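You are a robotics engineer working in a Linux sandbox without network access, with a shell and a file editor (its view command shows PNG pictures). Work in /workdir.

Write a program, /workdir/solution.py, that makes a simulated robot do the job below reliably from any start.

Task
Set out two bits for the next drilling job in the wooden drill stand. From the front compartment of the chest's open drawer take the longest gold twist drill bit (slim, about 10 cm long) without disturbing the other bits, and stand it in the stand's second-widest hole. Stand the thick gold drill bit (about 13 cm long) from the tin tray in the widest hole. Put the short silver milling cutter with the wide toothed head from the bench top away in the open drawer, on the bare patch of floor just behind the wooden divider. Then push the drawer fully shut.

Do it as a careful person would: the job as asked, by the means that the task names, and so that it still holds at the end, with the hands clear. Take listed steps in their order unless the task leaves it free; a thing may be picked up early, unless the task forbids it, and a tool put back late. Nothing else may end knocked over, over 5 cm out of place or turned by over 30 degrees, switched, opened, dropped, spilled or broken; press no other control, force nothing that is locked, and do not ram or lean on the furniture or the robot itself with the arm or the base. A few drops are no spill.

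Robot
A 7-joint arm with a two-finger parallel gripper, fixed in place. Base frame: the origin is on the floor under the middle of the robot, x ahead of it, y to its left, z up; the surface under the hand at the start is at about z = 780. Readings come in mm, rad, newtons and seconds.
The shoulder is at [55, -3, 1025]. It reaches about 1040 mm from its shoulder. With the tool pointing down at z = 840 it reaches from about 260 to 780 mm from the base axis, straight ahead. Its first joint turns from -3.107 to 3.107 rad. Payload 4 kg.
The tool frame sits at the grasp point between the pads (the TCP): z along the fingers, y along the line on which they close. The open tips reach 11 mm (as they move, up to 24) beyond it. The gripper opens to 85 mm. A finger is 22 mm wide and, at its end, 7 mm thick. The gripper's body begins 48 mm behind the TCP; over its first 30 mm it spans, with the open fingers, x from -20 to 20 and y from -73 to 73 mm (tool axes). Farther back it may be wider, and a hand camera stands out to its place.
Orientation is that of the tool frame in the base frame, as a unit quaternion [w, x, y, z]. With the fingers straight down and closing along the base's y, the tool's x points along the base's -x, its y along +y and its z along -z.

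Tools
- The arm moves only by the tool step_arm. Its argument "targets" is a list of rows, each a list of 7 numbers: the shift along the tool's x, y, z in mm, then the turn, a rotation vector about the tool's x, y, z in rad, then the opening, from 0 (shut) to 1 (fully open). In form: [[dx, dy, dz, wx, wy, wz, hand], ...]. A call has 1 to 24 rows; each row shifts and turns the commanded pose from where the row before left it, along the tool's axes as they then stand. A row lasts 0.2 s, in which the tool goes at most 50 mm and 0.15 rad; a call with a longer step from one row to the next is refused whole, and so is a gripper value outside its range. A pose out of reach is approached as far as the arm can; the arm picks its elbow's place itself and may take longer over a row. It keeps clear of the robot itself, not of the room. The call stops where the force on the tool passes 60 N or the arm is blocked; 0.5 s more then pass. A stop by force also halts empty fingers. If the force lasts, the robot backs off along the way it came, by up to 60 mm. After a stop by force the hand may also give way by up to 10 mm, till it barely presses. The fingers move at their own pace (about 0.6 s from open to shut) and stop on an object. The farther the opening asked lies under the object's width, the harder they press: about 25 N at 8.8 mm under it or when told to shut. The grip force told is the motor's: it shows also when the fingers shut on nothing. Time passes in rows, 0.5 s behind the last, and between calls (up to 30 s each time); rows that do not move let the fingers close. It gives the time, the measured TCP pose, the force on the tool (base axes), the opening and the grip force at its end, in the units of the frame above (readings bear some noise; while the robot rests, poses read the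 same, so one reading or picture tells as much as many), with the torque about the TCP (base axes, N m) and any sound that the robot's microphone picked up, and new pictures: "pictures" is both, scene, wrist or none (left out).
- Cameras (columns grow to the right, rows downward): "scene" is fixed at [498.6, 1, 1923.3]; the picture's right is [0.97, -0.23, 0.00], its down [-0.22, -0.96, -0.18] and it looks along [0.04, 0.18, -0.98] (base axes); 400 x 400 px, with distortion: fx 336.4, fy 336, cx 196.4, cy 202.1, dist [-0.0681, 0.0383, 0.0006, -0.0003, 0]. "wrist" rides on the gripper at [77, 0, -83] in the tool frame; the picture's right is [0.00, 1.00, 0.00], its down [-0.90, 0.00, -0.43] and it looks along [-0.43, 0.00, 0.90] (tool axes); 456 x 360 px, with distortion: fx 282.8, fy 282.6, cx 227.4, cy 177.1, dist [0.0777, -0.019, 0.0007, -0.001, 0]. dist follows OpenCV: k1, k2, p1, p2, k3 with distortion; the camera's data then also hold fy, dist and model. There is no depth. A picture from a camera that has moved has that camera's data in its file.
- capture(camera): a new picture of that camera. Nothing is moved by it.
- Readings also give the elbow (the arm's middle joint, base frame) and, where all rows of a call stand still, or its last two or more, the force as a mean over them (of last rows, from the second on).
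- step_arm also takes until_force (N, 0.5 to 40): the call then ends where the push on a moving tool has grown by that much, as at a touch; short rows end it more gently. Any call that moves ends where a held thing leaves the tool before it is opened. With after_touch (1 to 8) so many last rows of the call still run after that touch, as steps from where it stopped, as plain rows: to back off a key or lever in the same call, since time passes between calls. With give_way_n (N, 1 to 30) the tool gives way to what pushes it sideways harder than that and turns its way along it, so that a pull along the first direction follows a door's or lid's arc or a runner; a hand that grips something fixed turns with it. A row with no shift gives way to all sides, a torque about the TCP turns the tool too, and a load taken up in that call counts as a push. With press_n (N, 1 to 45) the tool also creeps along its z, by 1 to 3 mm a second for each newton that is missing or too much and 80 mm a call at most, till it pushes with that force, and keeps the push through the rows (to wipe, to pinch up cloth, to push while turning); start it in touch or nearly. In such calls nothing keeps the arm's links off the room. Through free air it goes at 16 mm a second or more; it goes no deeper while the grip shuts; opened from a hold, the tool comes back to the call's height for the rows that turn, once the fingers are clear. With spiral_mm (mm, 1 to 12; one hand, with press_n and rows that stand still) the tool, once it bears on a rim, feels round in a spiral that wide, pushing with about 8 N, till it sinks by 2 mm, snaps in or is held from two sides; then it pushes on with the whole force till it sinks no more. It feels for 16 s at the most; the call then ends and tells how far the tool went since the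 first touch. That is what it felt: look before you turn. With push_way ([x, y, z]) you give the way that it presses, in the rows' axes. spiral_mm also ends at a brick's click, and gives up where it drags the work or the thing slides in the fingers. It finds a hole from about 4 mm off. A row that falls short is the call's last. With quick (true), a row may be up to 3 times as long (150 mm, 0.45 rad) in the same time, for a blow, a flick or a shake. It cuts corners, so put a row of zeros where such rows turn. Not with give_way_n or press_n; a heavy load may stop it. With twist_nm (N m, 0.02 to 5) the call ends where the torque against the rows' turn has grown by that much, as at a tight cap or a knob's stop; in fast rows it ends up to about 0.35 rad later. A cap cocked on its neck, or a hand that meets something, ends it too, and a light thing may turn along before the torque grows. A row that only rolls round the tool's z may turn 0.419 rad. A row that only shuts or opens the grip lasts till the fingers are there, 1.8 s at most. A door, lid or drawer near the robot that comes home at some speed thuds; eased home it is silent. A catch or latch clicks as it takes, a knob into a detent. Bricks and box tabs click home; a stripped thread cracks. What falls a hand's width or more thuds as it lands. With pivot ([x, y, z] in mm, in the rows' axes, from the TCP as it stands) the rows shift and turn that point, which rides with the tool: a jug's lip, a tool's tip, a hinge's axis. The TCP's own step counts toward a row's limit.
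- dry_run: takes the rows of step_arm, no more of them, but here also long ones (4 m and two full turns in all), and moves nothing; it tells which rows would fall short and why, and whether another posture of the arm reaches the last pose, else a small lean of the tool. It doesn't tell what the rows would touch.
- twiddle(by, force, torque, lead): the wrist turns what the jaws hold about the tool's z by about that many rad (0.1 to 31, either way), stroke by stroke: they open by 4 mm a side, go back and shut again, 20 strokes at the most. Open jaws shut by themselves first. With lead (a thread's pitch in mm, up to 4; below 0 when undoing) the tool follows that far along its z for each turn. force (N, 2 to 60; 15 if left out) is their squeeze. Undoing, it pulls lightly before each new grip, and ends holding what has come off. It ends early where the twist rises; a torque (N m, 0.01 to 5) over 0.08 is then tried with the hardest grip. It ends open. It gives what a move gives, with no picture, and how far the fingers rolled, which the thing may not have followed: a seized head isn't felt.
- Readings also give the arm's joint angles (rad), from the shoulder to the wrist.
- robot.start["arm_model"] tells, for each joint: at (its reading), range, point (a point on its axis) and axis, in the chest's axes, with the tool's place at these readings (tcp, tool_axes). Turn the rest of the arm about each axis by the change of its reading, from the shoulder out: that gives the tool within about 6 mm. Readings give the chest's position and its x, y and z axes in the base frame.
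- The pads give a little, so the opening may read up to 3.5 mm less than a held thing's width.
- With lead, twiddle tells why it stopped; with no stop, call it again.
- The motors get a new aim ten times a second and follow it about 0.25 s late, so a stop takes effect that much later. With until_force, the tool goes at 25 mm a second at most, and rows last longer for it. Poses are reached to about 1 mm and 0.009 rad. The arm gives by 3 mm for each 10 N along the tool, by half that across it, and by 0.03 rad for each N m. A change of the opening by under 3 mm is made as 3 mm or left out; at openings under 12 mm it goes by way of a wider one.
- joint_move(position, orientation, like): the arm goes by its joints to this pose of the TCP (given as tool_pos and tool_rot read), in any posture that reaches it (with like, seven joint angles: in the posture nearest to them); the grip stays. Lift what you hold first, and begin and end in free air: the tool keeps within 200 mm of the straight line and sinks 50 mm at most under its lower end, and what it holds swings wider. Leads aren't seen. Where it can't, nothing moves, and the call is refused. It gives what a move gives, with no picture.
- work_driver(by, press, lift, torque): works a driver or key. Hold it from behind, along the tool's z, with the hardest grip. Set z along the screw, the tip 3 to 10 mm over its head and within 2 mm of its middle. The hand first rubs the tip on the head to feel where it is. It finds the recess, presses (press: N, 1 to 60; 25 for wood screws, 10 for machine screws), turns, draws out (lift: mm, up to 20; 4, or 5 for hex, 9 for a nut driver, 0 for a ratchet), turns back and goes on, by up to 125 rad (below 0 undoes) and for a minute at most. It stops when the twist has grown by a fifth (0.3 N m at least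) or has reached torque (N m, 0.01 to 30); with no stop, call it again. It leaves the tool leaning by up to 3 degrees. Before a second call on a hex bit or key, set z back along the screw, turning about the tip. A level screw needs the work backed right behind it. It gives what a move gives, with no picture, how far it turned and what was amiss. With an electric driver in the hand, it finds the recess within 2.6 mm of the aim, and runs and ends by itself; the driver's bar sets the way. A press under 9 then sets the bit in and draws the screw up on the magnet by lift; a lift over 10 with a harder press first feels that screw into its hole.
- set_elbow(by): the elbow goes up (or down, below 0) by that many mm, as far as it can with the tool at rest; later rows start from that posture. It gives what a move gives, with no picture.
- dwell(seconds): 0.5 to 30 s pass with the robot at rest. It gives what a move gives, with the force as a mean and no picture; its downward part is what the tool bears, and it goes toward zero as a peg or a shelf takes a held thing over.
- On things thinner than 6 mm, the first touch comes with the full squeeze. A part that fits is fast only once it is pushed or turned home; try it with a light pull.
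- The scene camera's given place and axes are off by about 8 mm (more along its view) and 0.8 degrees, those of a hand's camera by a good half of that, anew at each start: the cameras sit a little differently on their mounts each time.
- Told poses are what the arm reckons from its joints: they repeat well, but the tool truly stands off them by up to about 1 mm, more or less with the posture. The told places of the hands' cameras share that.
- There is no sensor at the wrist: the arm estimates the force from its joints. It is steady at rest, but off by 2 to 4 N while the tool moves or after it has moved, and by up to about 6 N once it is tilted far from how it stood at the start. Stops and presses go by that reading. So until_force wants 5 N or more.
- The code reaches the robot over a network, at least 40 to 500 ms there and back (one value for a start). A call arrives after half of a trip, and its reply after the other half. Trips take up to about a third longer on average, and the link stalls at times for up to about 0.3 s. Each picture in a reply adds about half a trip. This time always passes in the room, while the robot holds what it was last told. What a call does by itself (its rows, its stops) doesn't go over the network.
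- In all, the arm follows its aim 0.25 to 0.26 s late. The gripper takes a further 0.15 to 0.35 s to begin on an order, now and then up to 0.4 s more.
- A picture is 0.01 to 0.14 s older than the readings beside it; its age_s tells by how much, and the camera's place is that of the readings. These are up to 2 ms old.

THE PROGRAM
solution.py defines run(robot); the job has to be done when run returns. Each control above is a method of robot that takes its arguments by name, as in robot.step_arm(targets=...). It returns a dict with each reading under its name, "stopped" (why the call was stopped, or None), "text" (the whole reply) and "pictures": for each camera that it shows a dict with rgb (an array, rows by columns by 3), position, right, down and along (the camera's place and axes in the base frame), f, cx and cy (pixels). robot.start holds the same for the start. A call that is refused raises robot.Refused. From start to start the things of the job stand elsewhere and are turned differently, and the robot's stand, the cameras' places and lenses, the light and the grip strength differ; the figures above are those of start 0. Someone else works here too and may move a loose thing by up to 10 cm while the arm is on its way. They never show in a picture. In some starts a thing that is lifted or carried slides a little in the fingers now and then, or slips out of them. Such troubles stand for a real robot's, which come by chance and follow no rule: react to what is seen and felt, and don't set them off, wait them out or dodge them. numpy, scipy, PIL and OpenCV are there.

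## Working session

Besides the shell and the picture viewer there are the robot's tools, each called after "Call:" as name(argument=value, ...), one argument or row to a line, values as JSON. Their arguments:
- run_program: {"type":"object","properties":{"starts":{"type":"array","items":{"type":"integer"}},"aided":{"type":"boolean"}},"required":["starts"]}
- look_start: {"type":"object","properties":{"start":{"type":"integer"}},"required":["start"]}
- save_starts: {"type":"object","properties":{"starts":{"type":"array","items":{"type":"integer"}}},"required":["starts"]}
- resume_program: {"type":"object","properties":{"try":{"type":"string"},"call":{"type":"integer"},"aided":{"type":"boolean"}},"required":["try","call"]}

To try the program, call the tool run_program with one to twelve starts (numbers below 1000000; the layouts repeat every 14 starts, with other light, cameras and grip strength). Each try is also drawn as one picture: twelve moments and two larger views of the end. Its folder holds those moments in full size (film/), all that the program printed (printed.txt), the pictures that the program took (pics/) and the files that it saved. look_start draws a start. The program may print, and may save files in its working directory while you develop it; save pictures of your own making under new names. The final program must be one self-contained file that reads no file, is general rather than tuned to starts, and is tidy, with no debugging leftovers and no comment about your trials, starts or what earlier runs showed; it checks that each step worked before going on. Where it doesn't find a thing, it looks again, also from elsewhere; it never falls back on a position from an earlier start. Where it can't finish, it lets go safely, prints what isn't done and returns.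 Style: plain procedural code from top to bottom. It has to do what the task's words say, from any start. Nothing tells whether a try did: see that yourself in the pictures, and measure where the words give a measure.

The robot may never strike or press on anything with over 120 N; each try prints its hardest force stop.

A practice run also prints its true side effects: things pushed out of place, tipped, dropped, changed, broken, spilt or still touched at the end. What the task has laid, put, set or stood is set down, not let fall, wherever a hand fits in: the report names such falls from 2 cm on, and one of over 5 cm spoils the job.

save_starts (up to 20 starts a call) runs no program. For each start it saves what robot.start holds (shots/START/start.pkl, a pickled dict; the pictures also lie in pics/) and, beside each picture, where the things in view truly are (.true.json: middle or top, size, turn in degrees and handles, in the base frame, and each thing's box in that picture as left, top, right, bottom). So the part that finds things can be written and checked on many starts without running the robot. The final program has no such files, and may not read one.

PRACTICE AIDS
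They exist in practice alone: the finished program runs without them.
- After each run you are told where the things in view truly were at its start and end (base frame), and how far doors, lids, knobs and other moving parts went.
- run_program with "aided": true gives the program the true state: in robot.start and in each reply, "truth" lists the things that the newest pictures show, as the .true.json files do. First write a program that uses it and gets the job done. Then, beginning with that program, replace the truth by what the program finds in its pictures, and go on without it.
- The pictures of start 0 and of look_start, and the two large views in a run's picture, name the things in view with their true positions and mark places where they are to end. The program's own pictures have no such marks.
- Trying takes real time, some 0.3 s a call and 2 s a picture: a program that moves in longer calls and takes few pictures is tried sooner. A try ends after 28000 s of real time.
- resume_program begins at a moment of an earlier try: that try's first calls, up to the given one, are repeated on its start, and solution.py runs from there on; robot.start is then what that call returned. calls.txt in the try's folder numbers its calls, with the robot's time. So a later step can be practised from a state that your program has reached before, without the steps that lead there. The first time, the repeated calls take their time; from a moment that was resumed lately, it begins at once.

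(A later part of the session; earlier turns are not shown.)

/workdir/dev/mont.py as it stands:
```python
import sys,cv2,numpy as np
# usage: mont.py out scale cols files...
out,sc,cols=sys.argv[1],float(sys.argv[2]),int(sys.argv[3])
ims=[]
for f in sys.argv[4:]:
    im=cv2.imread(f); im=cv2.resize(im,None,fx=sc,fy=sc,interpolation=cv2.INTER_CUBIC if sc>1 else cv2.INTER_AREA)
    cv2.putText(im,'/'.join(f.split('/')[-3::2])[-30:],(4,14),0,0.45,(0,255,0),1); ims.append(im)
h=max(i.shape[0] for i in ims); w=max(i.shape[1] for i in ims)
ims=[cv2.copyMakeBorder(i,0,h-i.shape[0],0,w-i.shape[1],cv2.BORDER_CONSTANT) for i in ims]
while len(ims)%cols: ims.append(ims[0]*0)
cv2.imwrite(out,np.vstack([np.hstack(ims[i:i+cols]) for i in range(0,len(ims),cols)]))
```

```bash
cd /workdir; cat dev/p3_find.py
```

```text
# ---------------------------------------------------------------- finding things

def finger_edges(opening):
    """The outline of the open fingertips as the camera sees it, in the tool frame."""
    edges = []
    for s in (-1, 1):
        y = s * opening / 2
        edges += [line((-11, y, -20), (-11, y, 4), (-1, 0, 0), 14), line((-5, y, 11), (5, y, 11), (0, 0, 1), 8),
                  line((9.95, y + 1.5 * s, 9.1), (9.95, y + 5 * s, 9.1), (0.82, 0, 0.58), 5)]
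    return placed(BASE, edges)


def find_camera(views):
    """Find how the camera sits on its mount, from where the open fingers show in the pictures."""
    fingers = Record(colours=np.mean([view.colours for view in views], 0), origin=BASE.origin, axes=BASE.axes)
    points, outward = finger_edges(views[0].opening)
    W.mount = np.zeros(6)
    shifts = np.mgrid[-12:12.1:0.75, -10.5:10.6:0.75, -18:18.1:1.2].reshape(3, -1).T @ CAMERA_AXES.T
    grey = fingers.colours.mean(-1)
    beyond, before = (sample(grey, project(fingers, points + side * outward[:, 1] - shifts[:, None])) for side in (0.9, -0.9))
    W.mount[:3] = shifts[np.clip(beyond - before, -0.2, 0.5).mean(1).argmax()]

    def model(mount):
        W.mount = mount
        return [(fingers, points, outward, 1)]

    W.mount, _ = fit_edges(model, W.mount, (3, 2), np.array([5, 5, 5, 0.1, 0.1, 0.1]))


def stand_pattern(mean):
    """A pale block with its widest holes at the front end."""
    top = [mean(x, x + 46, y, y + 13) for x in (-70, -23, 24) for y in (-21, 8)]
    wood = np.minimum.reduce(top)
    around = [mean(-70, 70, 29, 50), mean(-70, 70, -50, -29), mean(79, 89, -22, 22), mean(-89, -79, -22, 22)]
    holes = [mean(x - r, x + r, -r, r) for x, r in ((60, 3.5), (30, 3), (0, 2.5))]
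    return weakest(wood, 2 * wood - around[0] - around[1], 2 * wood - around[2] - around[3], wood - sum(holes) / 3) \
        + 0.1 * (wood - holes[0]) - 0.1 * sum(around) / 4


def bit_pattern(mean, kind):
    """Gold flutes of the bit's length and width, and a shank that is not gold."""
    r, first, last = kind.radius, kind.collar - kind.length / 2, kind.length / 2
    beside = lambda a, b: (mean(a, b, r + 1, r + 4) + mean(a, b, -r - 4, -r - 1)) / 2
    marks = np.linspace(first, last - 5, 5)
    ridges = [mean(a, b, -r, r) - beside(a, b) for a, b in zip(marks, marks[1:])]
    flanks = [mean(first, last - 5, *band) - beside(first, last - 5) for band in ((0.55 * r, r), (-r, -0.55 * r))]
    step = mean(first, first + 10, -r, r) - mean(first - 12, first, -r, r)
    return weakest(*ridges, 1.4 * flanks[0], 1.4 * flanks[1], step) + 0.2 * step


def cutter_pattern(mean, plainness):
    """A shiny shank, a thin neck and a wide head; plainness tells how much it counts that the ground round it is even."""
    shank = [mean(a, a + 15, -5, 5) - np.maximum(mean(a, a + 15, 7, 12), mean(a, a + 15, -12, -7)) for a in (-33, -18, -3)]
    ears = [mean(25, 33, *side) - (mean(14, 22, *side) + mean(36, 42, *side)) / 2 for side in ((4, 10), (-10, -4))]
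    butt = mean(-33, -25, -5, 5) - mean(-44, -36, -5, 5)
    ground = [mean(a, a + 22, *side) for a in (-34, -11, 12) for side in ((13, 21), (-21, -13))]
    ground += [mean(-50, -40, -10, 10), mean(40, 50, -10, 10)]
    return weakest(*shank, *ears, butt) - plainness * np.ptp(ground, axis=0)


def hole_pattern(mean):
    """A dark spot in pale wood."""
    return mean(-7, 7, -7, 7) - mean(-3, 3, -3, 3)


def drawer_pattern(mean):
    """The bright upper edges of the front panel and of the side walls."""
    cues = []
    for s in (-1, 1):
        half, rim, outside = sorted((0, 115 * s)), sorted((121 * s, 129 * s)), sorted((132 * s, 140 * s))
        top = mean(1, 21, *half)
        cues += [top - mean(-9, -1, *half), top - mean(24, 34, *half), mean(5, 120, *rim) - mean(5, 120, *outside)]
    return weakest(*(np.minimum(cue, 0.4) for cue in cues))


def fit_frame(frame, edges, views, reaches):
    """Shift and turn a level frame till its edges lie on those in the views. Gives it, with the share that agrees."""
    def moved(values):
        return Record(origin=frame.origin + [values[0], values[1], 0], axes=turn(UP, values[2]) @ frame.axes)

    def model(values):
        points, outward = placed(moved(values), edges)
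        return [(view, points[seen], outward[seen], 0) for view, seen in shown if seen.any()]

    shown = [(view, in_sight(view, placed(frame, edges)[0] + UP)) for view in views]
    if sum(seen.sum() for _, seen in shown) < 12:
        return frame, 0.0
    values, share = fit_edges(model, np.zeros(3), reaches, np.array([8, 8, 4]))
    return moved(values), share


def drawer_edges():
    edges = [line((x, -112, z), (x, 112, z), (1, 0, 0), 20) for x, z in ((0, 0), (INNER_FRONT, RIM))]
    for y in (-PANEL_HALF_WIDTH, -INNER_HALF_WIDTH, INNER_HALF_WIDTH, PANEL_HALF_WIDTH):
        edges.append(line((30, y, RIM), (150, y, RIM), (0, 1, 0), 14))
    return edges


def stand_edges():
    """The outline of the stand's top and of its empty holes."""
    x, y = STAND_LENGTH / 2, STAND_WIDTH / 2
    edges = [line((8 - x, s * y, 0), (x - 8, s * y, 0), (0, s, 0), 12) for s in (-1, 1)]
    edges += [line((s * x, 6 - y, 0), (s * x, y - 6, 0), (s, 0, 0), 6) for s in (-1, 1)]
    for hole, radius in enumerate(HOLE_RADII):
        if hole not in W.standing:
            edges.append(circle(hole_place(hole), radius, BASE.axes[0], BASE.axes[1], np.arange(0, 360, 30)))
    return edges


def measure_out(views):
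    """How far the drawer stands out: where the lower edge of the drawer above crosses it."""
    xs, changes = np.arange(100, 300, 0.5), []
    x, y = np.meshgrid(xs, np.arange(-60, 61, 4.0))
    for view in views:
        colours = sample(view.colours, project(view, to_base(W.drawer, np.stack([x, y, 0 * x + 6], -1))))
        changes.append(np.linalg.norm(colours[:, 8:] - colours[:, :-8], axis=-1))
    edge = np.percentile(np.concatenate(changes), 25, axis=0)
    if edge.max() < 0.3:
        raise Failed("the front of the chest is not to be seen")
    return xs[4 + edge.argmax()]


def fit_bit(bit, views):
    """Lay the outline of a bit's gold part on the pictures. Gives its frame; its height takes two of them."""
    kind = bit.kind
    stations = np.linspace(kind.collar + 3, kind.length - 9, 24) - kind.length / 2
    golden = [Record(**{**vars(view), "colours": -goldness(view.colours)[..., None]}) for view in views]

    def moved(values):
        axes = bit.axes @ turn(UP, values[3]) @ turn([0, 1, 0], values[4])
        return Record(kind=kind, origin=to_base(bit, values[:3]), axes=axes)

    def outlines(values):
        frame, edges = moved(values), []
        along = frame.axes[:, 0]
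        for view in golden:
            side = unit(np.cross(along, camera_of(view)[0] - frame.origin))
            ends = frame.origin + stations[[0, -1], None] * along
            parts = [line(*(ends + s * values[5] * side), s * side, len(stations)) for s in (-1, 1)]
            collar = frame.origin + (kind.collar - kind.length / 2) * along + 0.9 * kind.radius * np.cross(side, along)
            parts.append(line(collar - 0.4 * kind.radius * side, collar + 0.4 * kind.radius * side, -along, 5))
            edges.append((view, *placed(BASE, parts), 1))
        return edges

    def model(values):
        return [(view, points[seen], outward[seen], 1)
                for (view, points, outward, _), seen in zip(outlines(values), shown) if seen.any()]

    first = [0, 0, 0, 0, 0, kind.radius]
    shown = [in_sight(view, points) for view, points, _, _ in outlines(first)]
    if sum(seen.sum() for seen in shown) < 16:
        return bit
    spread = np.array([4, 4, 8, 5, 8, 1]) if len(views) > 1 else np.array([4, 4, 0.01, 5, 0.01, 1])
    values, _ = fit_edges(model, first, (6, 4, 3), spread)
    DEBUG('fit', len(views), values, _)
    return moved(values)


def shank_contrast(view, kind, frame):
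    """How plainly a shank shows behind the gold part of a bit in this frame."""
    collar = kind.collar - kind.length / 2
    xs, ys = np.arange(collar - 21, collar - 3), np.arange(-kind.radius - 3, kind.radius + 3.1, 0.5)
    colours, _ = top_view(view, frame, xs, ys, 0.0)
    across = np.median(brightness(colours), axis=1)
    return np.abs(np.diff(gaussian_filter(across, 1))).sum()


def gold_fits(view, kind, frame):
    """Whether the gold part of the bit in this frame is as wide and as long as that of its kind."""
    xs = np.arange(kind.collar - 25, kind.length + 25)
    colours, _ = top_view(view, frame, xs - kind.length / 2, np.arange(-kind.radius - 6, kind.radius + 6.1, 0.25), 0.0)
    yellow = np.exp(colours) @ [1, 1, -2]
    across = yellow[:, (xs > kind.collar + 3) & (xs < kind.length - 20)].mean(1)
    half = (across.max() + np.percentile(across, 20)) / 2
    width, ends = 0.25 * np.sum(across > half), xs[yellow.max(0) > half][[0, -1]] - (kind.collar, kind.point)
    blur = max(np.linalg.norm(frame.origin - camera_of(view)[0]) - 280, 0) / 200
    (least, most), excess = kind.gold_widths, ends[1] - ends[0]
    DEBUG('   gold', width, ends)
    if in_drawer(frame.origin):  # there are thinner and shorter gold bits, and one may touch its end
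        return least + 0.5 < width < most + blur and excess > -5 and np.abs(ends).min() < 9
    if kind is SLIM and excess > 5.5:
        return False
    shade = 1.0 if abs(excess) < 6 else 0.0  # with the right length, some of the width may be lost in shade
    return least - shade < width < most + blur


def painted_out(view, kind, frame):
    """The view with a grey stroke over the thing in this frame."""
    ends = project(view, to_base(frame, [(s * kind.length / 2, 0, 0) for s in (-1, 1)]))
    thickness = int(np.linalg.norm(ends[1] - ends[0]) * 9 / kind.length) + 1
    colours = cv2.line(view.colours.copy(), *ends.astype(int).tolist(), [float(view.colours.mean())] * 3, thickness)
    return Record(**{**vars(view), "colours": colours})


def match(kind, view, centre, span, step, headings=range(0, 360, 3)):
    """The frame in the level plane through the centre that best fits a thing of this kind, with its score."""
    if kind is CUTTER:
        plainness = 0.45 if span > 20 else 0.0
        feature, pattern = lambda colours: steeliness(colours, step), lambda mean: cutter_pattern(mean, plainness)
    else:
        feature, pattern = goldness, lambda mean: bit_pattern(mean, kind)
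    return Record(kind=kind, **vars(search(view, feature, pattern, centre, span, step, headings)))


def recognise(kind, view, centre, span, step=1.0):
    """The frame of the thing of this kind in the level plane through the centre, or None."""
    for _ in range(3):
        found = match(kind, view, centre, span, step)
        DEBUG('recognise', kind.name, round(found.score, 2), getattr(found, 'origin', None))
        if found.score < kind.least_score:
            break
        if kind is CUTTER:
            if in_sight(view, to_base(found, [(x, 0, 0) for x in (-30, 0, 30)])).all():
                return found
        elif gold_fits(view, kind, found):
            # The gold part looks alike from both ends, so the shank decides.
            headings = heading_of(found.axes[:, 0]) + np.array([177, 180, 183])
            other = match(kind, view, to_base(found, (kind.collar - 2, 0, 0)), 10, step, headings)
            DEBUG('   shank', [(round(f.score, 2), round(float(shank_contrast(view, kind, f)), 2)) for f in (found, other)])
            return max(found, other, key=lambda frame: frame.score + 0.15 * shank_contrast(view, kind, frame))
        view = painted_out(view, kind, found)
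    return None


def is_bare(colours, usable):
    """A map that tells where a top view shows an even surface."""
    grey = brightness(colours)
    return usable & (gaussian_filter(np.abs(gaussian_filter(grey, 1) - gaussian_filter(grey, 4)), 1.5) < 0.04)


def widest_gap(bare):
    """Row, column and radius of the largest circle that is bare on the map."""
    room = distance_transform_edt(np.pad(bare, 1))[1:-1, 1:-1]
    return *np.unravel_index(room.argmax(), room.shape), room.max()


def bare_floor(view):
    """A map of the drawer's floor, a row per mm across it, that tells where it is bare."""
    return is_bare(*top_view(view, W.drawer, DEPTHS, ACROSS, FLOOR + 3))


def find_patch(view):
    """Where to lay the cutter on the bare floor behind the divider, in the drawer's frame; None if there is no such floor."""
    bare = bare_floor(view)
    row, column, radius = widest_gap(bare)
    front = column - np.argmin(bare[row, column::-1])
    wood = np.median(warmth(top_view(view, W.drawer, DEPTHS[front] - np.arange(20), ACROSS, FLOOR + 19)[0]), axis=0)
    right, left = row - np.argmin(bare[row::-1, column]), row + np.argmin(bare[row:, column])
    DEBUG('patch', DEPTHS[front], ACROSS[right], ACROSS[left], radius, wood.max() - wood.min())
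    if radius < 20 or left - right < CUTTER.length or wood.max() - wood.min() < 0.15:
        return None
    # A little towards the drawer's middle, where the hand has more room.
    return np.array([DEPTHS[front] + 29, 0.85 * (ACROSS[left] + ACROSS[right]) / 2, FLOOR])


def patch_is_covered(view):
    """Whether something as large as the cutter lies on the patch."""
    patch = bare_floor(view)[np.ix_(np.abs(ACROSS - W.patch[1]) < 40, np.abs(DEPTHS - W.patch[0]) < 25)]
    DEBUG('covered', np.sum(patch.mean(1) < 0.8))
    return np.sum(patch.mean(1) < 0.8) > 0.6 * CUTTER.length


def hold_of(kind, tilt, slide=0.0, deeper=0.0):
    """How a thing lies in the hand, with its tip tilted so many degrees towards the wrist."""
    along = turn([0, 1, 0], tilt)[:, 0]
    crossing = np.array([0, 0, tip_reach(2 * kind.radius) - kind.depth - deeper])
    butt = crossing - (kind.grip_at - slide) * along
    return Record(kind=kind, girth=kind.girth, tilt=tilt, slide=slide, along=along, butt=butt)


def gold_rows(view):
    """The rows of the picture in which the gold part of the held bit begins and ends."""
    kind, rows = W.held.kind, np.arange(5, 350)
    axis = W.held.butt + np.linspace(kind.length + 30, -20, 30)[:, None] * W.held.along
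    middle, flank = (project(view, to_base(view, axis + (0, y, 0))) for y in (0, kind.radius))
    centre, half = np.interp(rows, middle[:, 1], middle[:, 0]), np.interp(rows, middle[:, 1], flank[:, 0] - middle[:, 0])
    gold = gaussian_filter(goldness(view.colours, 1.3), 0.8)

    def band(first, last):
        columns = centre[:, None] + half[:, None] * np.linspace(first, last, 9)
        return sample(gold, np.stack(np.broadcast_arrays(columns, rows[:, None]), -1))

    background = np.maximum(np.maximum(band(1.4, 2).mean(1), band(-2, -1.4).mean(1)) + 0.15, np.median(gold) + 0.33)
    total = np.cumsum(np.clip(np.percentile(band(-0.7, 0.7), 70, axis=1) - background, -0.25, 0.25))
    gain = total - np.minimum.accumulate(total)
    if gain.max() < 8:
        raise Failed("the bit in the hand is not to be made out")
    return rows[gain.argmax()] + 0.5, rows[total[:gain.argmax()].argmin()] + 0.5


def mark_rows(held):
    """The rows in which the camera sees the collar (where the gold begins), the tip and the butt of a held bit."""
    kind, facing = held.kind, np.cross(held.along, [0, -1, 0])
    marks = ((kind.collar, kind.radius), (kind.point, 0.0), (0.0, kind.radius - BUTT_ROUNDING))
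    return project(BASE, np.array([held.butt + up * held.along + out * facing for up, out in marks]))[:, 1]


def fit_hold(rows, drop=None):
    """How the bit lies in the hand, from the rows of its marks, and how badly these agree.

    The row of its butt and how far that hangs below the TCP count too, where they are known.
    """
    def misfit(values):
        held = hold_of(W.held.kind, *values)
        errors = [*((mark_rows(held)[:len(rows)] - rows) / [1.5, 2.0, 0.3][:len(rows)]), values[2] / 0.7]
        if drop is not None:
            errors.append((-(W.rot @ held.butt)[2] - drop) / 1.5)
        if len(rows) < 3:
            turned = (held.tilt - W.held.tilt) / 2
            errors.append(turned / np.hypot(1, turned / 2))
        return errors

    result = least_squares(misfit, [W.held.tilt, W.held.slide, 0.0])
    DEBUG('hold', np.array(rows), result.x, result.fun, W.gripped_tilt)
    held = hold_of(W.held.kind, *result.x)
    if abs(held.tilt - W.gripped_tilt) < 3:  # so small a turn may as well be an error of the camera
        held.tilt = (held.tilt + W.gripped_tilt) / 2
    return held, np.linalg.norm(result.fun)


def butt_row(view, expected):
    """The row, near the expected one, in which the butt of the held bit ends against the pale stand; None if it is hidden."""
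    radius, butt, eye = W.held.kind.radius, W.held.butt, camera_in_hand()
    # From a camera that sits to one side, a finger may hide the butt's middle; then its rim is read farther out.
    share = (FINGER_HALF_WIDTH - butt[0]) / (eye[0] - butt[0])
    aside = max(abs(eye[1]) * share - radius, 0) / (1 - share)
    if aside > 0.6 * radius:
        return None
    middle, read, curved = project(BASE, butt + [(0, 0, 0), (0, -np.sign(eye[1]) * aside, 0), (0, 0, -aside ** 2 / radius)])
    rows, columns = expected + np.arange(-18, 18.1, 0.25), read[0] + np.arange(-2, 2.1)
    grey = sample(np.exp(view.colours).mean(-1), np.stack(np.broadcast_arrays(columns, rows[:, None]), -1)).mean(1)
    rise = gaussian_filter(grey, 4, order=1) / grey.mean()
    DEBUG('butt', rows[rise.argmax()] - expected, rise.max() * 100, aside, curved[1] - middle[1])
    return rows[rise.argmax()] + 0.2 + curved[1] - middle[1] if rise.max() > 0.006 else None


def measure_hole(view, hole, near):
    """Where the hole that is expected near this place lies, and whether its whole rim shows."""
    r, dark = HOLE_RADII[hole], search(view, brightness, hole_pattern, near, 9, 0.5, [0], 8)
    if dark.score < 0.15:
        raise Failed("the hole is not where it was expected")

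    def model(values):
        points, outward = circle(np.r_[values[:2], near[2]], values[2], BASE.axes[0], BASE.axes[1], np.arange(0, 360, 15))
        return [(view, points, outward, 1)]

    values, share = fit_edges(model, [*dark.origin[:2], r], (4, 3, 1.5), np.array([4, 4, 0.5]))
    DEBUG('hole', values[:2] - near[:2], round(values[2], 2), round(share, 2), dark.score, dark.origin[:2] - near[:2])
    return (np.r_[values[:2], near[2]], True) if share >= 0.6 and abs(values[2] - r) <= 0.45 else (dark.origin, False)


def stands(view, kind, hole):
    """Whether the picture shows the gold of the bit upright over the hole."""
    heights = np.linspace(max(kind.collar - HOLE_DEPTH, 0) + 8, kind.length - HOLE_DEPTH - 6, 20)
    points = hole + heights[:, None, None] * UP + np.arange(-3, 3.1)[:, None] * view.axes[:, 1]
    gold = goldness(view.colours)
    seen = in_sight(view, points[:, 3])
    golden = sample(gold, project(view, points)).max(1) > np.median(gold) + 0.4
    DEBUG('stands', seen.sum(), golden[seen].mean())
    return seen.sum() >= 5 and golden[seen].mean() > 0.75
```

```bash
cd /workdir; cat dev/p4_job.py | head -340
```

```text
# ---------------------------------------------------------------- looking round

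def go_to(poses):
    """Go to the best of these poses in free air; the earlier ones are preferred."""
    plans = [Record(poses=[pose], held=W.held, cost=0.3 * i + 4 * edge_risk(pose[0][0])) for i, pose in enumerate(poses)]
    travel(choose(plans, W.opening).joints)


def aimed(point, distance, rot, aside=0.0):
    """The pose in which the camera has the point at this distance, above the fingers in its picture."""
    return point - rot @ (CAMERA_PLACE + distance * turn([0, 1, 0], -13)[:, 2] + [0, aside, 0]), rot


def bench_view(y):
    """A picture of the bench from high above."""
    go_to([(np.array([380.0, y, z]), attitude(0, 35)) for z in (1330.0, 1270.0, 1210.0)])
    return look()


def drawer_view(x, y, z, lean):
    go_to([(to_base(W.drawer, (x - back, y, z + back)), W.drawer.axes @ attitude(0, lean)) for back in (0, 20, 40)])
    return look()


def low_view(x, y):
    """A picture of the bench round that place."""
    place = np.array([x, y, BENCH])
    go_to([aimed(place, distance, attitude(0, lean)) for distance in (340, 380, 450) for lean in (22, 30, 15)])
    return look()


def tour(stops):
    """Yield a picture per stop (a function that takes one, and its arguments), save where the arm can't get."""
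    for take_view, *arguments in stops:
        try:
            yield take_view(*arguments)
        except Failed:
            continue


def survey():
    """Look over the bench; find how the camera sits, and the drawer. Gives the pictures."""
    first = postures(np.array([380.0, 150.0, 1330.0]), attitude(0, 35))[0]
    if not (jump(first) or jump((W.joints + first) / 2) and jump(first)):
        travel(first)
    views = [bench_view(y) for y in (-80, 150, 380)]
    find_camera(views)
    for more in (265, 35, 495, -195, None):
        found = max((search(view, brightness, drawer_pattern, np.array([520, view.origin[1], PANEL_TOP]), 200, 1.5,
                            range(-16, 17), 145) for view in views), key=lambda frame: frame.score)
        drawer, share = max((fit_frame(found, drawer_edges(), [view], (4, 2)) for view in views), key=lambda fit: fit[1])
        DEBUG('drawer', round(found.score, 2), drawer.origin, round(share, 2), W.mount)
        if found.score > 0.15 and share > 0.5:
            break
        if more is None:
            raise Failed("the open drawer is not to be found")
        views.append(bench_view(more))
    W.drawer = Record(origin=drawer.origin, axes=drawer.axes, out=160.0)
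    inside = [drawer_view(25, 70, 130, 45), drawer_view(35, -50, 105, 42)]
    drawer, _ = fit_frame(drawer, drawer_edges(), inside, (6, 3, 2))
    W.drawer = Record(origin=drawer.origin, axes=drawer.axes, out=160.0)
    W.drawer.out = measure_out(inside)
    DEBUG('drawer', W.drawer.origin, heading_of(W.drawer.axes[:, 0]), W.drawer.out)
    return views, inside


def spot_stand(view, centre, span, step):
    """Seek the stand in a picture and note where it is. Tells whether it was found."""
    found = search(view, brightness, stand_pattern, np.r_[centre[:2], BENCH + STAND_HEIGHT], span, step)
    if found.score < 0.12:
        return False
    stand, share = fit_frame(found, stand_edges(), [view], (4, 2, 1.5))
    DEBUG('stand', round(found.score, 2), stand.origin, round(heading_of(stand.axes[:, 0]), 1), round(share, 2))
    # Glare can wash out its outline; where it stands as before, fewer edges will do.
    unmoved = W.stand is not None and coincide(stand, W.stand, 12, 0.99)
    if share < (0.45 if unmoved else 0.72):
        return False
    W.stand = stand
    return True


def seek_stand(views):
    """Find the stand in the pictures at hand, or else in new ones."""
    fresh = tour((bench_view, y) for y in (380, 490, 265, 150, -80, -300))
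    if not any(spot_stand(view, np.array([410, view.origin[1]]), 250, 2.5) for view in itertools.chain(views, fresh)):
        raise Failed("the drill stand is not to be found")


def seek_patch(views):
    """Find the bare patch in the drawer in the pictures at hand, or else in new ones."""
    fresh = tour((drawer_view, 70, y, 70, 32) for y in (-30, 30))
    for view in itertools.chain(views, fresh):
        W.patch = find_patch(view)
        if W.patch is not None:
            return
    raise Failed("there is no bare patch behind the divider")


def over_drawer(point):
    x, y, _ = to_local(W.drawer, point)
    return x > -20 and abs(y) < PANEL_HALF_WIDTH


def spot(kind, view):
    """Seek the thing in a picture: in the drawer if the camera is close above that, else on the bench."""
    if over_drawer(view.origin) and view.origin[2] < PANEL_TOP + 180:
        return recognise(kind, view, to_base(W.drawer, (110, 0, FLOOR + 10)), 140)
    step = 2.0 if view.origin[2] > BENCH + 400 else 1.25
    return recognise(kind, view, np.array([view.origin[0] + 60, view.origin[1], BENCH + kind.radius + 2]), 180 * step, step)


def fresh_views(kind, near):
    """New pictures of the bench and of the drawer's inside, those of the nearest places first."""
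    rows = {-160: (-170, 60, 290), -70: (-280, -60, 180, 400), 90: (-320, -80, 80, 320)}
    places = [near, *to_base(W.drawer, [(x, y, 0) for x in rows for y in rows[x]])]
    close = []
    for place in sorted(places, key=lambda place: np.linalg.norm((place - near)[:2])):
        if not over_drawer(place):
            close.append((low_view, max(place[0], BENCH_EDGE + 120), place[1]))
        elif kind is not CUTTER:
            close.append((drawer_view, 65, 0.4 * to_local(W.drawer, place)[1], 60, 28))
    return tour(close + [(bench_view, W.drawer.origin[1] + y) for y in (0, -300, 300)])


def seek(kind, views, near, misses):
    """Find the thing in the pictures at hand, or else in new ones; not where it has twice been missed."""
    for view in itertools.chain(views, fresh_views(kind, near)):
        thing = spot(kind, view)
        if thing is not None and sum(np.linalg.norm(thing.origin - miss) < 20 for miss in misses) < 2:
            return thing
    raise Failed(f"the {kind.name} is not to be found{' where it can be taken' if misses else ''}")


# ---------------------------------------------------------------- taking and laying down

def approach(thing, style):
    """Poses from free air down to the one in which the fingers hold the thing where it lies.

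    The style tells where the fingers hold it, how the hand stands, and how it shifts and leans back on its way up.
    """
    point = to_base(thing, (thing.kind.grip_at - style.slide - thing.kind.length / 2, 0, 0))
    heading, reach = heading_of(thing.axes[:, 0]) + style.about, tip_reach(2 * thing.kind.radius) - thing.kind.depth
    poses = []
    for height in (165, 110, 65, 25, 0):
        share = max(height - 25, 0) / 140
        rot = attitude(heading, style.lean + share * style.unlean, style.side)
        poses.append((point + height * UP + share * style.shift - reach * rot[:, 2], rot))
    return poses


def approaches(thing, stances, slide):
    """Plans to reach the thing in the stances (about, lean, side, cost)."""
    if not in_drawer(thing.origin):
        ways = itertools.product((0, -40, -80, -120), (0,), (0, 12, 24))
    elif to_local(W.drawer, thing.origin)[0] > W.drawer.out - 100:
        ways = itertools.product((-40, -70, -100), (0, -30, 30), (0, 10, 20))
    else:
        ways = itertools.product((0, -25, 25), (0, -30, 30), (0, 10, 20))
    ways = [(W.drawer.axes @ (x, y, 0), unlean) for x, y, unlean in ways]
    styles = [Record(slide=slide, about=about, lean=lean, side=side, shift=shift, unlean=unlean,
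                     cost=cost + 0.01 * np.abs(shift).sum() + 0.03 * unlean)
              for about, lean, side, cost in stances for shift, unlean in ways]
    return [Record(poses=approach(thing, style), held=hold_in(thing, style), cost=style.cost, style=style) for style in styles]


def hold_in(thing, style):
    """How the thing will lie in the hand when it is taken in this style."""
    held = hold_of(thing.kind, np.degrees(np.arcsin(thing.axes[2, 0])) * (-1 if style.about else 1) - style.lean, style.slide)
    if style.about:
        held.butt, held.along = held.butt + 2 * (thing.kind.grip_at - style.slide) * held.along, -held.along
    return held


def frames(pose, thing):
    """Whether the camera has both ends of the thing well within its picture in this pose."""
    ends = to_base(thing, [(s * (thing.kind.length / 2 + 12), 0, 0) for s in (-1, 1)])
    return (np.abs(project(Record(origin=pose[0], axes=pose[1]), ends) - (228, 150)) < (200, 140)).all()


def hidden_share(pose, thing):
    """How much of the thing the open fingers hide from the camera in this pose."""
    view = Record(origin=pose[0], axes=pose[1], opening=thing.kind.jaws, held=None)
    points = to_base(thing, np.linspace(-0.5, 0.5, 12)[:, None] * (thing.kind.length, 0, 0))
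    return 1 - free_of_hand(view, project(view, points)).mean()


def usual_stances(thing):
    """The stances that give a hold from which the thing can go straight to its place."""
    if thing.kind is CUTTER:
        return [(about, lean, side, 0.3 * abs(lean) + 0.3 * abs(side))
                for about in (0, 180) for lean in (0, -6, -12, -20) for side in (0, -6, 6, -12, 12)]
    # The camera goes to the tip, and the hand leans that way, so that it later sees past the butt.
    # On the flat bench, a hand that leans far to the side does not get both fingers down to the bit.
    leans, most = ((-10, -7, -16), 20) if in_drawer(thing.origin) else ((-10, -14, -18), 2 * thing.kind.radius)
    return [(0, lean, side, 0.3 * abs(lean + 10) + 0.5 * abs(side) + 3 * max(abs(side) - 10, 0))
            for lean in leans for side in (0, -5, 5, -10, 10, -15, 15, -20, 20) if abs(side) <= most]


def plan_taking(thing, slide):
    """How to take the thing: in a usual stance, or else in any that gets it out of a tight spot."""
    others = [(about, lean, side, 0.4 * abs(lean) + 0.8 * abs(side))
              for about in (0, 180) for lean in (0, -10, 10, -20, 20, -32, 32) for side in (0, -6, 6)]
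    for stances in (usual_stances(thing), others):
        plans = [plan for plan in approaches(thing, stances, slide) if frames(plan.poses[0], thing)]
        if stances is others:
            for plan in plans:
                plan.held.girth = 0.0  # it may brush along what it lies against
                plan.cost += 40 * hidden_share(plan.poses[0], thing)
        try:
            return choose(plans, thing.kind.jaws)
        except NoRoom:
            continue
    raise NoRoom(f"the hand has no room at the {thing.kind.name}")


def side_views(pose, reach):
    """Pictures from both sides of the pose, as far from it as there is room."""
    views = []
    for s in (-1, 1):
        for distance in np.arange(reach, -1, -10):
            aside = (pose[0] + s * distance * pose[1][:, 1], pose[1])
            if hand_clearance(*between([pose, aside]), W.opening, None, True) > 12 and follow(W.joints, [aside]) is not None:
                glide(*aside)
                views.append(look())
                break
    glide(*pose)
    return views


def lower(position, rot, force=6.0, speed=20.0):
    """Go gently to the pose. Tells whether a touch ended the move."""
    return move(position, rot, speed, until_force=force)


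def come_over(thing, slide):
    """Go over the thing and find it again from there. Gives its frame and the style in which to take it."""
    for _ in range(4):
        plan = plan_taking(thing, slide)
        DEBUG('plan', vars(plan.style), round(plan.room), plan.joints)
        travel(plan.joints)
        view = look()
        seen = recognise(thing.kind, view, thing.origin, 12) if in_drawer(thing.origin) else None
        seen = seen or recognise(thing.kind, view, thing.origin, 130)
        if seen is None:
            raise Failed(f"the {thing.kind.name} is not where it seemed to be")
        if coincide(seen, thing, 10, 0.985):
            return seen, plan.style
        thing = seen
    raise Failed(f"the {thing.kind.name} keeps moving")


def last_look(thing):
    """With the fingers just above the thing, see that it still lies there, and exactly where."""
    kind, view = thing.kind, look()
    seen = match(kind, view, thing.origin, 12, 0.6, heading_of(thing.axes[:, 0]) + np.arange(-12, 13, 2))
    DEBUG('last look', seen.score, to_local(thing, seen.origin), heading_of(thing.axes.T @ seen.axes[:, 0]))
    if seen.score < kind.least_score / 2 or abs(to_local(thing, seen.origin)[1]) > 5:
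        raise Failed(f"the {kind.name} has been moved")
    return thing if kind is CUTTER else fit_bit(thing, [view])


def grip(thing, slide):
    """Look closely at the thing, go down to it and shut the fingers on it."""
    kind = thing.kind
    thing, style = come_over(thing, slide)
    W.way_out = approach(thing, style)
    if kind is not CUTTER:
        thing = fit_bit(thing, side_views(W.way_out[0], 80))
        W.way_out = approach(thing, style)
    glide_through(W.way_out[1:4], 100)
    thing = last_look(thing)
    TRUE(thing)
    W.way_out = approach(thing, style)
    position, rot = W.way_out[-1]
    glide(position + 14 * UP, rot, 60)
    if lower(position - (0 if in_drawer(position) else 7) * UP, rot):
        DEBUG('touched', W.position - position)
        glide(W.position + 0.7 * UP, rot)
    if W.position[2] > position[2] + 4.5 + np.abs(rot[2, :2]) @ (FINGER_HALF_WIDTH, kind.jaws / 2 + 7):
        raise NoRoom("something lies in the way of the fingers")
    set_opening(0)
    DEBUG('grip', W.position - position, W.opening)
    if not holding(kind):
        raise NoRoom(f"the fingers missed the {kind.name}")
    W.held, W.source = hold_in(thing, style), thing
    W.gripped_tilt, W.gripped_opening = W.held.tilt, W.opening


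def take(thing):
    """Grip the thing where the fingers find room, and lift it out into free air."""
    for slide in thing.kind.slides:
        set_opening(thing.kind.jaws)
        leave()
        try:
            grip(thing, slide)
        except NoRoom as failure:
            print(f"A grip failed because {failure}.")
        else:
            return leave()
    set_opening(thing.kind.jaws)
    raise Failed(f"the {thing.kind.name} is not to be gripped")


def leave():
    """Go back up the way that led down."""
    higher = [pose for pose in W.way_out[::-1] if pose[0][2] > W.position[2] + 8]
    if higher:
        glide(*higher[0], 50)
        glide_through(higher, 120)
    W.way_out = []


def plan_laying(places):
    about, plans = 180 if W.held.along[0] < 0 else 0, []
    for place in places:
        stances = [(about, -W.held.tilt, side, 0.15 * abs(side) + place.cost) for side in (0, -13, 13, -17, 17, -21, 21)]
        plans += approaches(place, stances, W.held.slide)
    return choose(plans, 2 * W.held.kind.radius + 7)


def lay(places):
    """Set the held thing down in one of these frames, let go and leave."""
    kind, plan = W.held.kind, plan_laying(places)
    DEBUG('lay', vars(plan.style), round(plan.room), plan.joints, heading_of(plan.poses[-1][1][:, 0]))
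    travel(plan.joints)
    W.way_out = plan.poses
    glide_through(plan.poses[1:4], 100)
    position, rot = plan.poses[-1]
    if not lower(position - 8 * UP, rot):
        raise Failed(f"the {kind.name} did not come down as expected")
    DEBUG('laid', W.position - position)
    glide(W.position + 0.7 * UP)
    set_opening(2 * kind.radius + 7)
    W.held = None
    leave()


def set_aside():
    """Lay the held thing on a bare part of the bench, to be gripped anew."""
```

```bash
cd /workdir; cat dev/p4_job.py | tail -n +341
```

```text
    kind, (front, middle) = W.held.kind, W.drawer.origin[:2]
    xs, ys = np.arange(BENCH_EDGE + 50, front + 20, 2.0), middle + np.arange(-400, -40, 2.0)
    bare = is_bare(*top_view(low_view(front - 90, middle - 200), BASE, xs, ys, BENCH))
    row, column, radius = widest_gap(binary_closing(bare, iterations=3))  # specks of dirt don't count
    DEBUG('aside', xs[column], ys[row], 2 * radius)
    if 2 * radius < kind.length / 2:
        raise Failed("there is no bare spot on the bench")
    place = np.array([xs[column], ys[row], BENCH + kind.radius])
    lay([Record(kind=kind, origin=place, axes=turn(UP, heading), cost=0.0) for heading in (0, -45, 45, -90, 90)])


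# ---------------------------------------------------------------- standing a bit in its hole

def upright(heading, butt, lean=0.0):
    """The pose that holds the bit upright with its butt at that point, or leans it so many degrees to the left."""
    rot = turn(level(heading), -lean) @ attitude(heading, 90 - W.held.tilt)
    return butt - rot @ W.held.butt, rot


def butt_now():
    return W.position + W.rot @ W.held.butt


def rest_spot(heading):
    """From the hole to a plain spot of the stand's top beside it, on the side of the hand."""
    across = W.stand.axes[:, 1]
    return -14 * across * (1 if across @ level(heading) > 0 else -1)


def slant(heading):
    """How far beside a hole the hand has to hover for the camera, which sits off its middle, to see it between the fingers."""
    eye = camera_in_hand()
    return eye[1] * (HOVER - W.held.butt[0]) / eye[0] * level(heading - 90)


def plan_standing():
    """From where the hand comes to the hole, and to which side it leans the bit to set it in."""
    hole, plans = to_base(W.stand, hole_place(W.held.kind.hole)), []
    for heading, lean in itertools.product(range(-120, 160, 5), (-ENTRY_LEAN, ENTRY_LEAN)):
        ahead, rest = level(heading), hole + rest_spot(heading)
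        before = (hole + 110 * UP, hole + HOVER * UP + 14 * ahead + slant(heading), 2 * hole - rest + HOVER * UP - 10 * ahead,
                  rest, hole + 15 * UP)
        after = (hole, hole - HOLE_DEPTH * UP, hole - 20 * UP - 45 * ahead, hole + 40 * UP - 55 * ahead)
        poses = [upright(heading, butt) for butt in before + after]
        poses.insert(len(before), upright(heading, hole, lean))
        plans.append(Record(poses=poses, held=None, cost=0.2 * max(abs(heading) - 30, 0), heading=heading, lean=lean))
    return choose(plans, 2 * W.held.kind.radius + 3)


def stand_view(heading):
    """A picture of the stand from about that heading, in which it lies beside the fingers."""
    go_to([aimed(W.stand.origin, 320, attitude(heading + veer, lean), aside)
           for lean in (40, 30, 50, 20) for veer in (0, -20, 20) for aside in (-100, 100)])
    return look()


def check_grip():
    if is_loose():
        raise Failed("the bit has slid to the ends of the fingers")


def check_stand():
    """Look at the bit in the hand and at the stand. Tells whether that was found."""
    view = stand_view(plan_standing().heading)
    check_grip()
    W.held, _ = fit_hold(gold_rows(view))
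    return spot_stand(view, W.stand.origin, 130, 1.5)


def hover(heading, point, row):
    """A picture with the upright bit a little above the stand, in which a point of its top shows in that row."""
    check_grip()
    poses = [upright(heading, point + HOVER * UP + ahead * level(heading)) for ahead in range(-30, 36)]
    glide(*min(poses, key=lambda pose: abs(project(Record(origin=pose[0], axes=pose[1]), point)[1] - row)), 100)
    return look()


def sight_hole(heading, near):
    """Find the hole, which is expected near this place, past the butt of the bit; aim anew till it shows where aimed."""
    hole, row = near, max(np.clip(project(BASE, PAD_END)[1] + 10, 339, 349), mark_rows(W.held)[2] + 14)
    for _ in range(4):
        aim = hole
        hole, whole = measure_hole(hover(heading, aim + slant(heading), row), W.held.kind.hole, near)
        if whole and np.linalg.norm(hole - aim) < 2.5:
            return hole
    raise Failed("the hole is not to be made out")


def feel_hold(heading, hole):
    """Find exactly where the butt of the bit is: see it against the stand's top, then set it on that. Gives that height."""
    collar, tip, butt = mark_rows(W.held)
    rest = hole + rest_spot(heading)
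    view = hover(heading, 2 * hole - rest, butt + 2)
    seen_collar, seen_tip = gold_rows(view)
    seen_butt = butt_row(view, butt + seen_collar - collar)
    glide(*upright(heading, rest + 15 * UP))
    if not lower(*upright(heading, rest - 12 * UP), speed=10):
        raise Failed("the bit did not meet the stand")
    # Wood behind the tip can pass for gold, so the tip's earlier row gets its chance too.
    marks = [[seen_collar, row] + ([] if seen_butt is None else [seen_butt]) for row in (seen_tip, tip)]
    fits = [fit_hold(rows, W.position[2] - hole[2]) for rows in marks]
    held, misfit = min(fits, key=lambda fit: fit[1])
    top = (W.position + W.rot @ held.butt)[2]
    DEBUG('top', top - hole[2], misfit)
    glide(W.position + 10 * UP, speed=40)
    if misfit > 4:
        raise Failed("the bit has shifted in the fingers")
    W.held = held
    return top


def enter_hole(heading, lean, hole):
    """Dip the edge of the leaning bit's butt into the hole, hook the rim and straighten it. Tells whether it is in."""
    kind, way = W.held.kind, np.sign(lean) * level(heading + 90)
    start = hole - 0.46 * kind.radius * way
    for _ in range(4):  # the joints stick a little: come down again till the butt is on its line
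        glide_through([upright(heading, start + height * UP, lean) for height in (10, 4)], 30)
        if np.linalg.norm((butt_now() - start)[:2]) < 0.5:
            break
    DEBUG('over', _, butt_now() - start)
    lower(W.position - 6 * UP, W.rot, 5, 10)
    start, play = butt_now(), HOLE_RADII[kind.hole] - kind.radius
    steps = ((2.7, 0.2, lean), (3.4, -1.3, lean), (3.9, -2.5, lean / 2), (4.2, -4.5, 0))
    move_through([upright(heading, start + (on + play) * way + up * UP, tilt) for on, up, tilt in steps], 10, until_force=10)
    DEBUG('entered', start - hole, butt_now() - hole, W.stopped)
    return butt_now()[2] < start[2] - 3


def sink(heading, top):
    """Lower the bit to the bottom of its hole; where it binds, rock it to the side where it gives. Gives its depth."""
    rock, deepest, rocks = 0.0, -np.inf, [0.0]
    while rocks and deepest < HOLE_DEPTH - 3:
        swing = rocks.pop(0) - rock
        if swing:
            pivot, rot = butt_now() + (top - butt_now()[2]) / 2 * UP, turn(level(heading + 90), swing)
            move(pivot + rot @ (W.position - pivot), rot @ W.rot)
        rock += swing
        lower(W.position - (butt_now()[2] - top + HOLE_DEPTH + 4) * UP, W.rot, 7, 15)
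        DEBUG('depth', rock, top - butt_now()[2], W.force)
        if top - butt_now()[2] > deepest + 0.8:
            deepest, way = top - butt_now()[2], 1 if swing > 0 else -1
            rocks = [rock + way * more for more in (1.5, -1.5, 3.0, -3.0, 0.0) if abs(rock + way * more) < 10]
    return deepest


def stand_bit():
    """Stand the held bit in its hole, let go and see that it stands."""
    kind = W.held.kind
    if not check_stand():
        seek_stand([])
        if not check_stand():
            raise Failed("the drill stand is not to be made out")
    plan = plan_standing()
    DEBUG('standing', plan.heading, plan.lean, round(plan.room), plan.joints)
    heading, ahead = plan.heading, level(plan.heading)
    travel(plan.joints)
    W.way_out = plan.poses[:2]
    hole = sight_hole(heading, to_base(W.stand, hole_place(kind.hole)))
    hole[2] = feel_hold(heading, hole)
    for shift in (0.0, 1.2, -1.2):
        hole = sight_hole(heading, hole)
        if enter_hole(heading, plan.lean, hole + shift * ahead):
            break
        glide(W.position + 12 * UP, speed=30)
    else:
        raise Failed("the bit does not find its hole")
    if sink(heading, hole[2]) < 8:
        raise Failed("the bit does not go down its hole")
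    hole = np.r_[butt_now()[:2], hole[2]]
    set_opening(2 * kind.radius + 5.5)
    W.held, W.standing[kind.hole] = None, kind.length - HOLE_DEPTH
    here, rot = W.position, W.rot
    glide(here - 45 * ahead + 10 * UP, rot, 60)
    view = look()
    glide_through([(here - 55 * ahead + 70 * UP, rot), (here - 55 * ahead + 110 * UP, rot)], 120)
    W.way_out = []
    if not stands(view, kind, hole):
        raise Failed("the bit does not stand in its hole")


def is_standing(kind):
    """Look from two sides whether the bit stands in its hole."""
    W.standing[kind.hole] = kind.length - HOLE_DEPTH
    for heading in (0, 60):
        view = stand_view(heading)
        if not (spot_stand(view, W.stand.origin, 130, 1.5) and stands(view, kind, to_base(W.stand, hole_place(kind.hole)))):
            del W.standing[kind.hole]
            return False
    return True


# ---------------------------------------------------------------- the cutter and the drawer

def put_away():
    """Lay the held cutter on the bare patch behind the divider."""
    patch = to_base(W.drawer, W.patch + 8 * UP)
    lay([Record(kind=CUTTER, origin=patch, axes=W.drawer.axes @ turn(UP, heading + veer), cost=0.1 * abs(veer))
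         for heading in (90, -90) for veer in (0, -25, 25)])
    if not patch_is_covered(drawer_view(70, 0, 70, 32)):
        raise Failed("the cutter does not lie on the patch")


def pushing(depth, heading):
    """The pose in which the edge of the shut fingertips is where the panel is when pushed in by so much.

    The hand leans farther back as it nears the chest, to keep clear of the handle above.
    """
    rot = W.drawer.axes @ attitude(heading, 42 + 20 * max(depth, 0) / W.drawer.out)
    return to_base(W.drawer, (depth, 0, -20)) - rot @ (FINGER_HALF_WIDTH, 0, tip_reach(0)), rot


def pushed_in():
    return to_local(W.drawer, W.position + W.rot @ (FINGER_HALF_WIDTH, 0, tip_reach(0)))[0]


def shut_drawer():
    """Push the drawer home with the shut fingers on its panel, above the handle."""
    set_opening(0)
    out = W.drawer.out
    plan = choose([Record(poses=[pushing(-55, heading), pushing(-20, heading)], held=None, cost=0.2 * abs(heading + 15),
                          heading=heading) for heading in (-15, 0, -30, 15)], 0.0)
    DEBUG('push', plan.heading, plan.room, plan.joints)
    travel(plan.joints)
    glide(*plan.poses[1], 60)
    for depth, speed, force in ((out - 16, 25, 40), (out + 15, 4, 25), (out + 20, 8, 40), (out + 20, 8, None)):
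        stopped = move(*pushing(depth, plan.heading), speed, **({"until_force": force} if force else {}))
        DEBUG('pushed', depth, stopped, pushed_in(), W.force, W.joints)
        shut = stopped and pushed_in() > out - 11
        if shut:
            break
    glide(*pushing(pushed_in() - 70, plan.heading), 60)
    if not shut:
        raise Failed("the drawer does not go fully in")


# ---------------------------------------------------------------- the job

def recover():
    """After a step has failed, see whether the hand still holds its thing, and go back into free air."""
    for tries_left in (1, 0):
        if W.held is not None:
            set_opening(0)
            W.held = W.held if holding(W.held.kind) else None
        try:
            return leave()
        except Failed:
            if not tries_left:
                raise


def worked(step, *arguments):
    """Take a step. Where it fails, say so and get ready for another try."""
    try:
        step(*arguments)
    except Failed as failure:
        print(f"A try failed because {failure}.")
        recover()
        return False
    return True


def is_well_held():
    """Whether the hand holds its thing so that it can put it in its place: a bit near its middle, tip to the camera."""
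    held = W.held
    if held is None or held.kind is CUTTER:
        return held is not None
    return abs(held.slide) < 15 and 0 < held.tilt < 27 and held.along[0] > 0 and not is_loose()


def is_in_place(kind):
    return patch_is_covered(drawer_view(70, -25, 70, 32)) if kind is CUTTER else is_standing(kind)


def fetch_and_place(kind, views, near):
    """Find the thing, take it and put it in its place; after a mishap, go on from how things then are."""
    place, misses = put_away if kind is CUTTER else stand_bit, []
    for _ in range(9):
        thing, views, W.source = seek(kind, views, near, misses), [], None
        worked(take, thing)
        if W.source is None:
            near = thing.origin
            misses.append(near)
            continue
        if any(is_well_held() and worked(place) for _ in range(2)):
            return
        if W.held is not None and not worked(set_aside) and W.held is not None:
            break
        near = W.position
        if is_in_place(kind):
            return
    raise Failed(f"no try with the {kind.name} worked")


def let_go():
    """Put back what the hand still holds."""
    try:
        recover()
        if W.held is not None:
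            lay([Record(**vars(W.source), cost=0.0)])
    except (Failed, W.robot.Refused) as failure:
        print(f"The hand could not get clear: {failure}.")


def run(robot):
    W.robot, W.arm, W.lens = robot, arm_model(robot.start), robot.start["pictures"]["wrist"]
    W.offset, W.mount, W.hand = np.zeros(3), np.zeros(6), 1.0
    W.held = W.drawer = W.stand = None
    W.standing, W.way_out = dict(OWN_BITS), []
    note(robot.start)
    undone = ["stand the slim bit", "stand the thick bit", "put the cutter away", "shut the drawer"]
    try:
        bench_views, drawer_views = survey()
        seek_stand(bench_views[::-1])
        seek_patch(drawer_views[::-1])
        # For each thing, the pictures at hand that may show it, and where from the drawer to begin any further search.
        things = ((SLIM, drawer_views, (80, 0, 0)), (THICK, bench_views, (100, -300, 0)), (CUTTER, [], (-100, -50, 0)))
        for kind, views, near in things:
            fetch_and_place(kind, views, to_base(W.drawer, near))
            undone.pop(0)
        if not worked(shut_drawer):
            shut_drawer()
        print("Done.")
    except (Failed, robot.Refused) as failure:
        let_go()
        print(f"Stopped because {failure}. Not done: {', '.join(undone)}.")
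```

```bash
cd /workdir; ls runs/058_start8415/pics; python3 dev/mont.py dev/tmp.png 1.2 3 runs/058_start8415/pics/00[1-6]_wrist.png; cat dev/off.py; cat dev/dbg.py
```

```text
000_scene.json
000_scene.png
000_wrist.json
000_wrist.png
005_wrist.json
005_wrist.png
008_wrist.json
008_wrist.png
012_wrist.json
012_wrist.png
015_wrist.json
015_wrist.png
018_wrist.json
018_wrist.png
022_wrist.json
022_wrist.png
026_wrist.json
026_wrist.png
def loadrun(run):
    """{name: view} with .truth"""
    V={}
    for l in pickle.load(open(f'/workdir/runs/{run}/log.pkl','rb')):
        if l[1]!='wrist': continue
        pic=l[2]['pictures']['wrist']; W.lens=pic; W.offset=np.zeros(3); note({**l[3],'pictures':{'wrist':pic}})
        v=view_of(pic); v.rgb=pic['rgb']; v.truth={t['name']:t for t in l[2].get('truth') or []}; v.name=l[0]; v.joints=W.joints; V[l[0]]=v; v.state=pickle.loads(l[4]) if len(l)>4 else None
    return V
def show(ims,cols=3,sc=1,name='tmp'):
    ims=[cv2.resize(np.ascontiguousarray(i if i.ndim==3 else np.dstack([i]*3)).clip(0,255).astype(np.uint8),None,fx=sc,fy=sc,interpolation=cv2.INTER_CUBIC) for i in ims]
    h=max(i.shape[0] for i in ims); w=max(i.shape[1] for i in ims); ims=[cv2.copyMakeBorder(i,0,h-i.shape[0],0,w-i.shape[1],0) for i in ims]
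    while len(ims)%cols: ims.append(ims[0]*0)
    cv2.imwrite(f'/workdir/dev/{name}.png',np.vstack([np.hstack(ims[i:i+cols]) for i in range(0,len(ims),cols)])[...,::-1])
def overlay(v,pts,sc=2,col=(255,0,255),im=None):
    if im is None: im=cv2.resize(v.rgb,None,fx=sc,fy=sc,interpolation=cv2.INTER_CUBIC)
    for p in project(v,np.array(pts,float).reshape(-1,3)): cv2.circle(im,tuple(np.round((p+.5)*sc-.5).astype(int).tolist()),1,col,-1)
    return im
def truecor(s):
    c=pickle.load(open('/workdir/dev/cor2.pkl','rb'))[s]; return np.r_[CAMERA_AXES@c[:3],c[3:6]]
W.mount=np.zeros(6); W.held=None; W.drawer=None

KINDS={k.name:k for k in (SLIM,THICK,CUTTER)}
def restore(v):
    for k,x in v.state.items():
        if isinstance(x,dict) and k!='standing':
            x=Record(**x)
            if hasattr(x,'kind'): x.kind=KINDS[x.kind]
        setattr(W,k,x)
    v.held=W.held; W.position,W.rot,W.opening,W.joints=v.origin,v.axes,v.opening,v.joints
    return v
def limit(poses,opening,held):
    tcp,tool=between(poses); walls,floors=obstacles(True); out=[]
    for nm,balls,boxes in (('hand',hand_balls(opening),walls+floors),('tip',tip_balls(opening,held),walls)):
        for b in boxes:
            r=min((ball_clearance(tcp[i][None]+tool[i]@bl[:3],bl[3],[b]),i,tuple(bl.round().tolist())) for i in range(len(tcp)) for bl in balls)
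            out.append((round(float(r[0]),1),nm,r[1],r[2],np.array(b[1]).tolist()))
    return sorted(out)[:3]
import json, glob
def loadpic(f,opening=85.2):
    pic=json.load(open(f.replace('.png','.json'))); pic['rgb']=cv2.imread(f)[...,::-1].copy(); pic['position']=np.array(pic['position']); W.lens=pic
    W.rot=told_axes(pic)@CAMERA_AXES.T; W.position=pic['position']-W.rot@CAMERA_PLACE; W.opening=opening
    v=view_of(pic); v.rgb=pic['rgb']; v.name=f; return v


# ---- DEV
import pickle, time, sys, traceback
np.set_printoptions(precision=2, suppress=True, linewidth=200)
LOG=[]; TR={}; NOW=[0]
def DEBUG(*a): print('%5.0f'%NOW[0],*[round(float(x),2) if isinstance(x,(float,np.floating)) else x for x in a])
_note=note
def note(reply):
    NOW[0]=reply['time']
    for t in reply.get('truth') or []: TR[t['name']]=t
    r=_note(reply)
    if reply['stopped'] and 'as was asked' not in reply['stopped']: DEBUG('STOP',reply['stopped'][:120],W.position)
    for line in reply.get('text','').split('\n'):
        if 'sound' in line.lower() or 'heard' in line.lower(): DEBUG('SOUND',line[:120])
    return r
_look=look
def look():
    r=note(W.robot.step_arm(targets=still_rows(3),pictures='wrist')); f=sys._getframe(1)
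    name='%02d_%s'%(len(LOG),f.f_code.co_name); v=view_of(r['pictures']['wrist']); v.name=name
    state={k:getattr(W,k,None) for k in('held','drawer','stand','mount')}; state['standing']=dict(W.standing)
    LOG.append((name,'wrist',{'pictures':r['pictures'],'truth':r.get('truth')},{k:v for k,v in r.items() if k!='pictures'},pickle.dumps({k:{a:b for a,b in vars(x).items() if a!='kind'}|({'kind':x.kind.name} if hasattr(x,'kind') else {}) if isinstance(x,Record) else x for k,x in state.items()})))
    return v
NAMES={'slim gold bit':'6.8 mm twist drill bit','thick gold bit':'used 10 mm twist drill bit','milling cutter':'T-slot mill'}
def TRUE(thing):
    t=TR.get(NAMES[thing.kind.name])
    if t: DEBUG('true',t['centre'],t['yaw'],'in found frame',to_local(thing,t['centre']),(t['yaw']-heading_of(thing.axes[:,0])+180)%360-180)
def SWEEP(): list(fresh_views(THICK,W.position))
def begin(robot):
    W.robot=robot; W.offset=np.zeros(3); W.hand=1.0; W.held=None; W.drawer=None; W.stand=None; W.standing={3:57,4:46}; W.arm=arm_model(robot.start); W.mount=np.zeros(6)
    W.lens=(robot.start.get('pictures') or {}).get('wrist') or robot.capture(camera='wrist')['pictures']['wrist']
    for i in range(8): note(robot.start)
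_run=run
def run(robot):
    out=sys.stdout; sys.stdout=open('debug.txt','w')
    try: _run(robot)
    except Exception: traceback.print_exc(file=sys.stdout)
    finally:
        pickle.dump(LOG,open('log.pkl','wb')); sys.stdout.close(); sys.stdout=out
        print(''.join(l for l in open('debug.txt') if not l.startswith(' '))[-400:])
```

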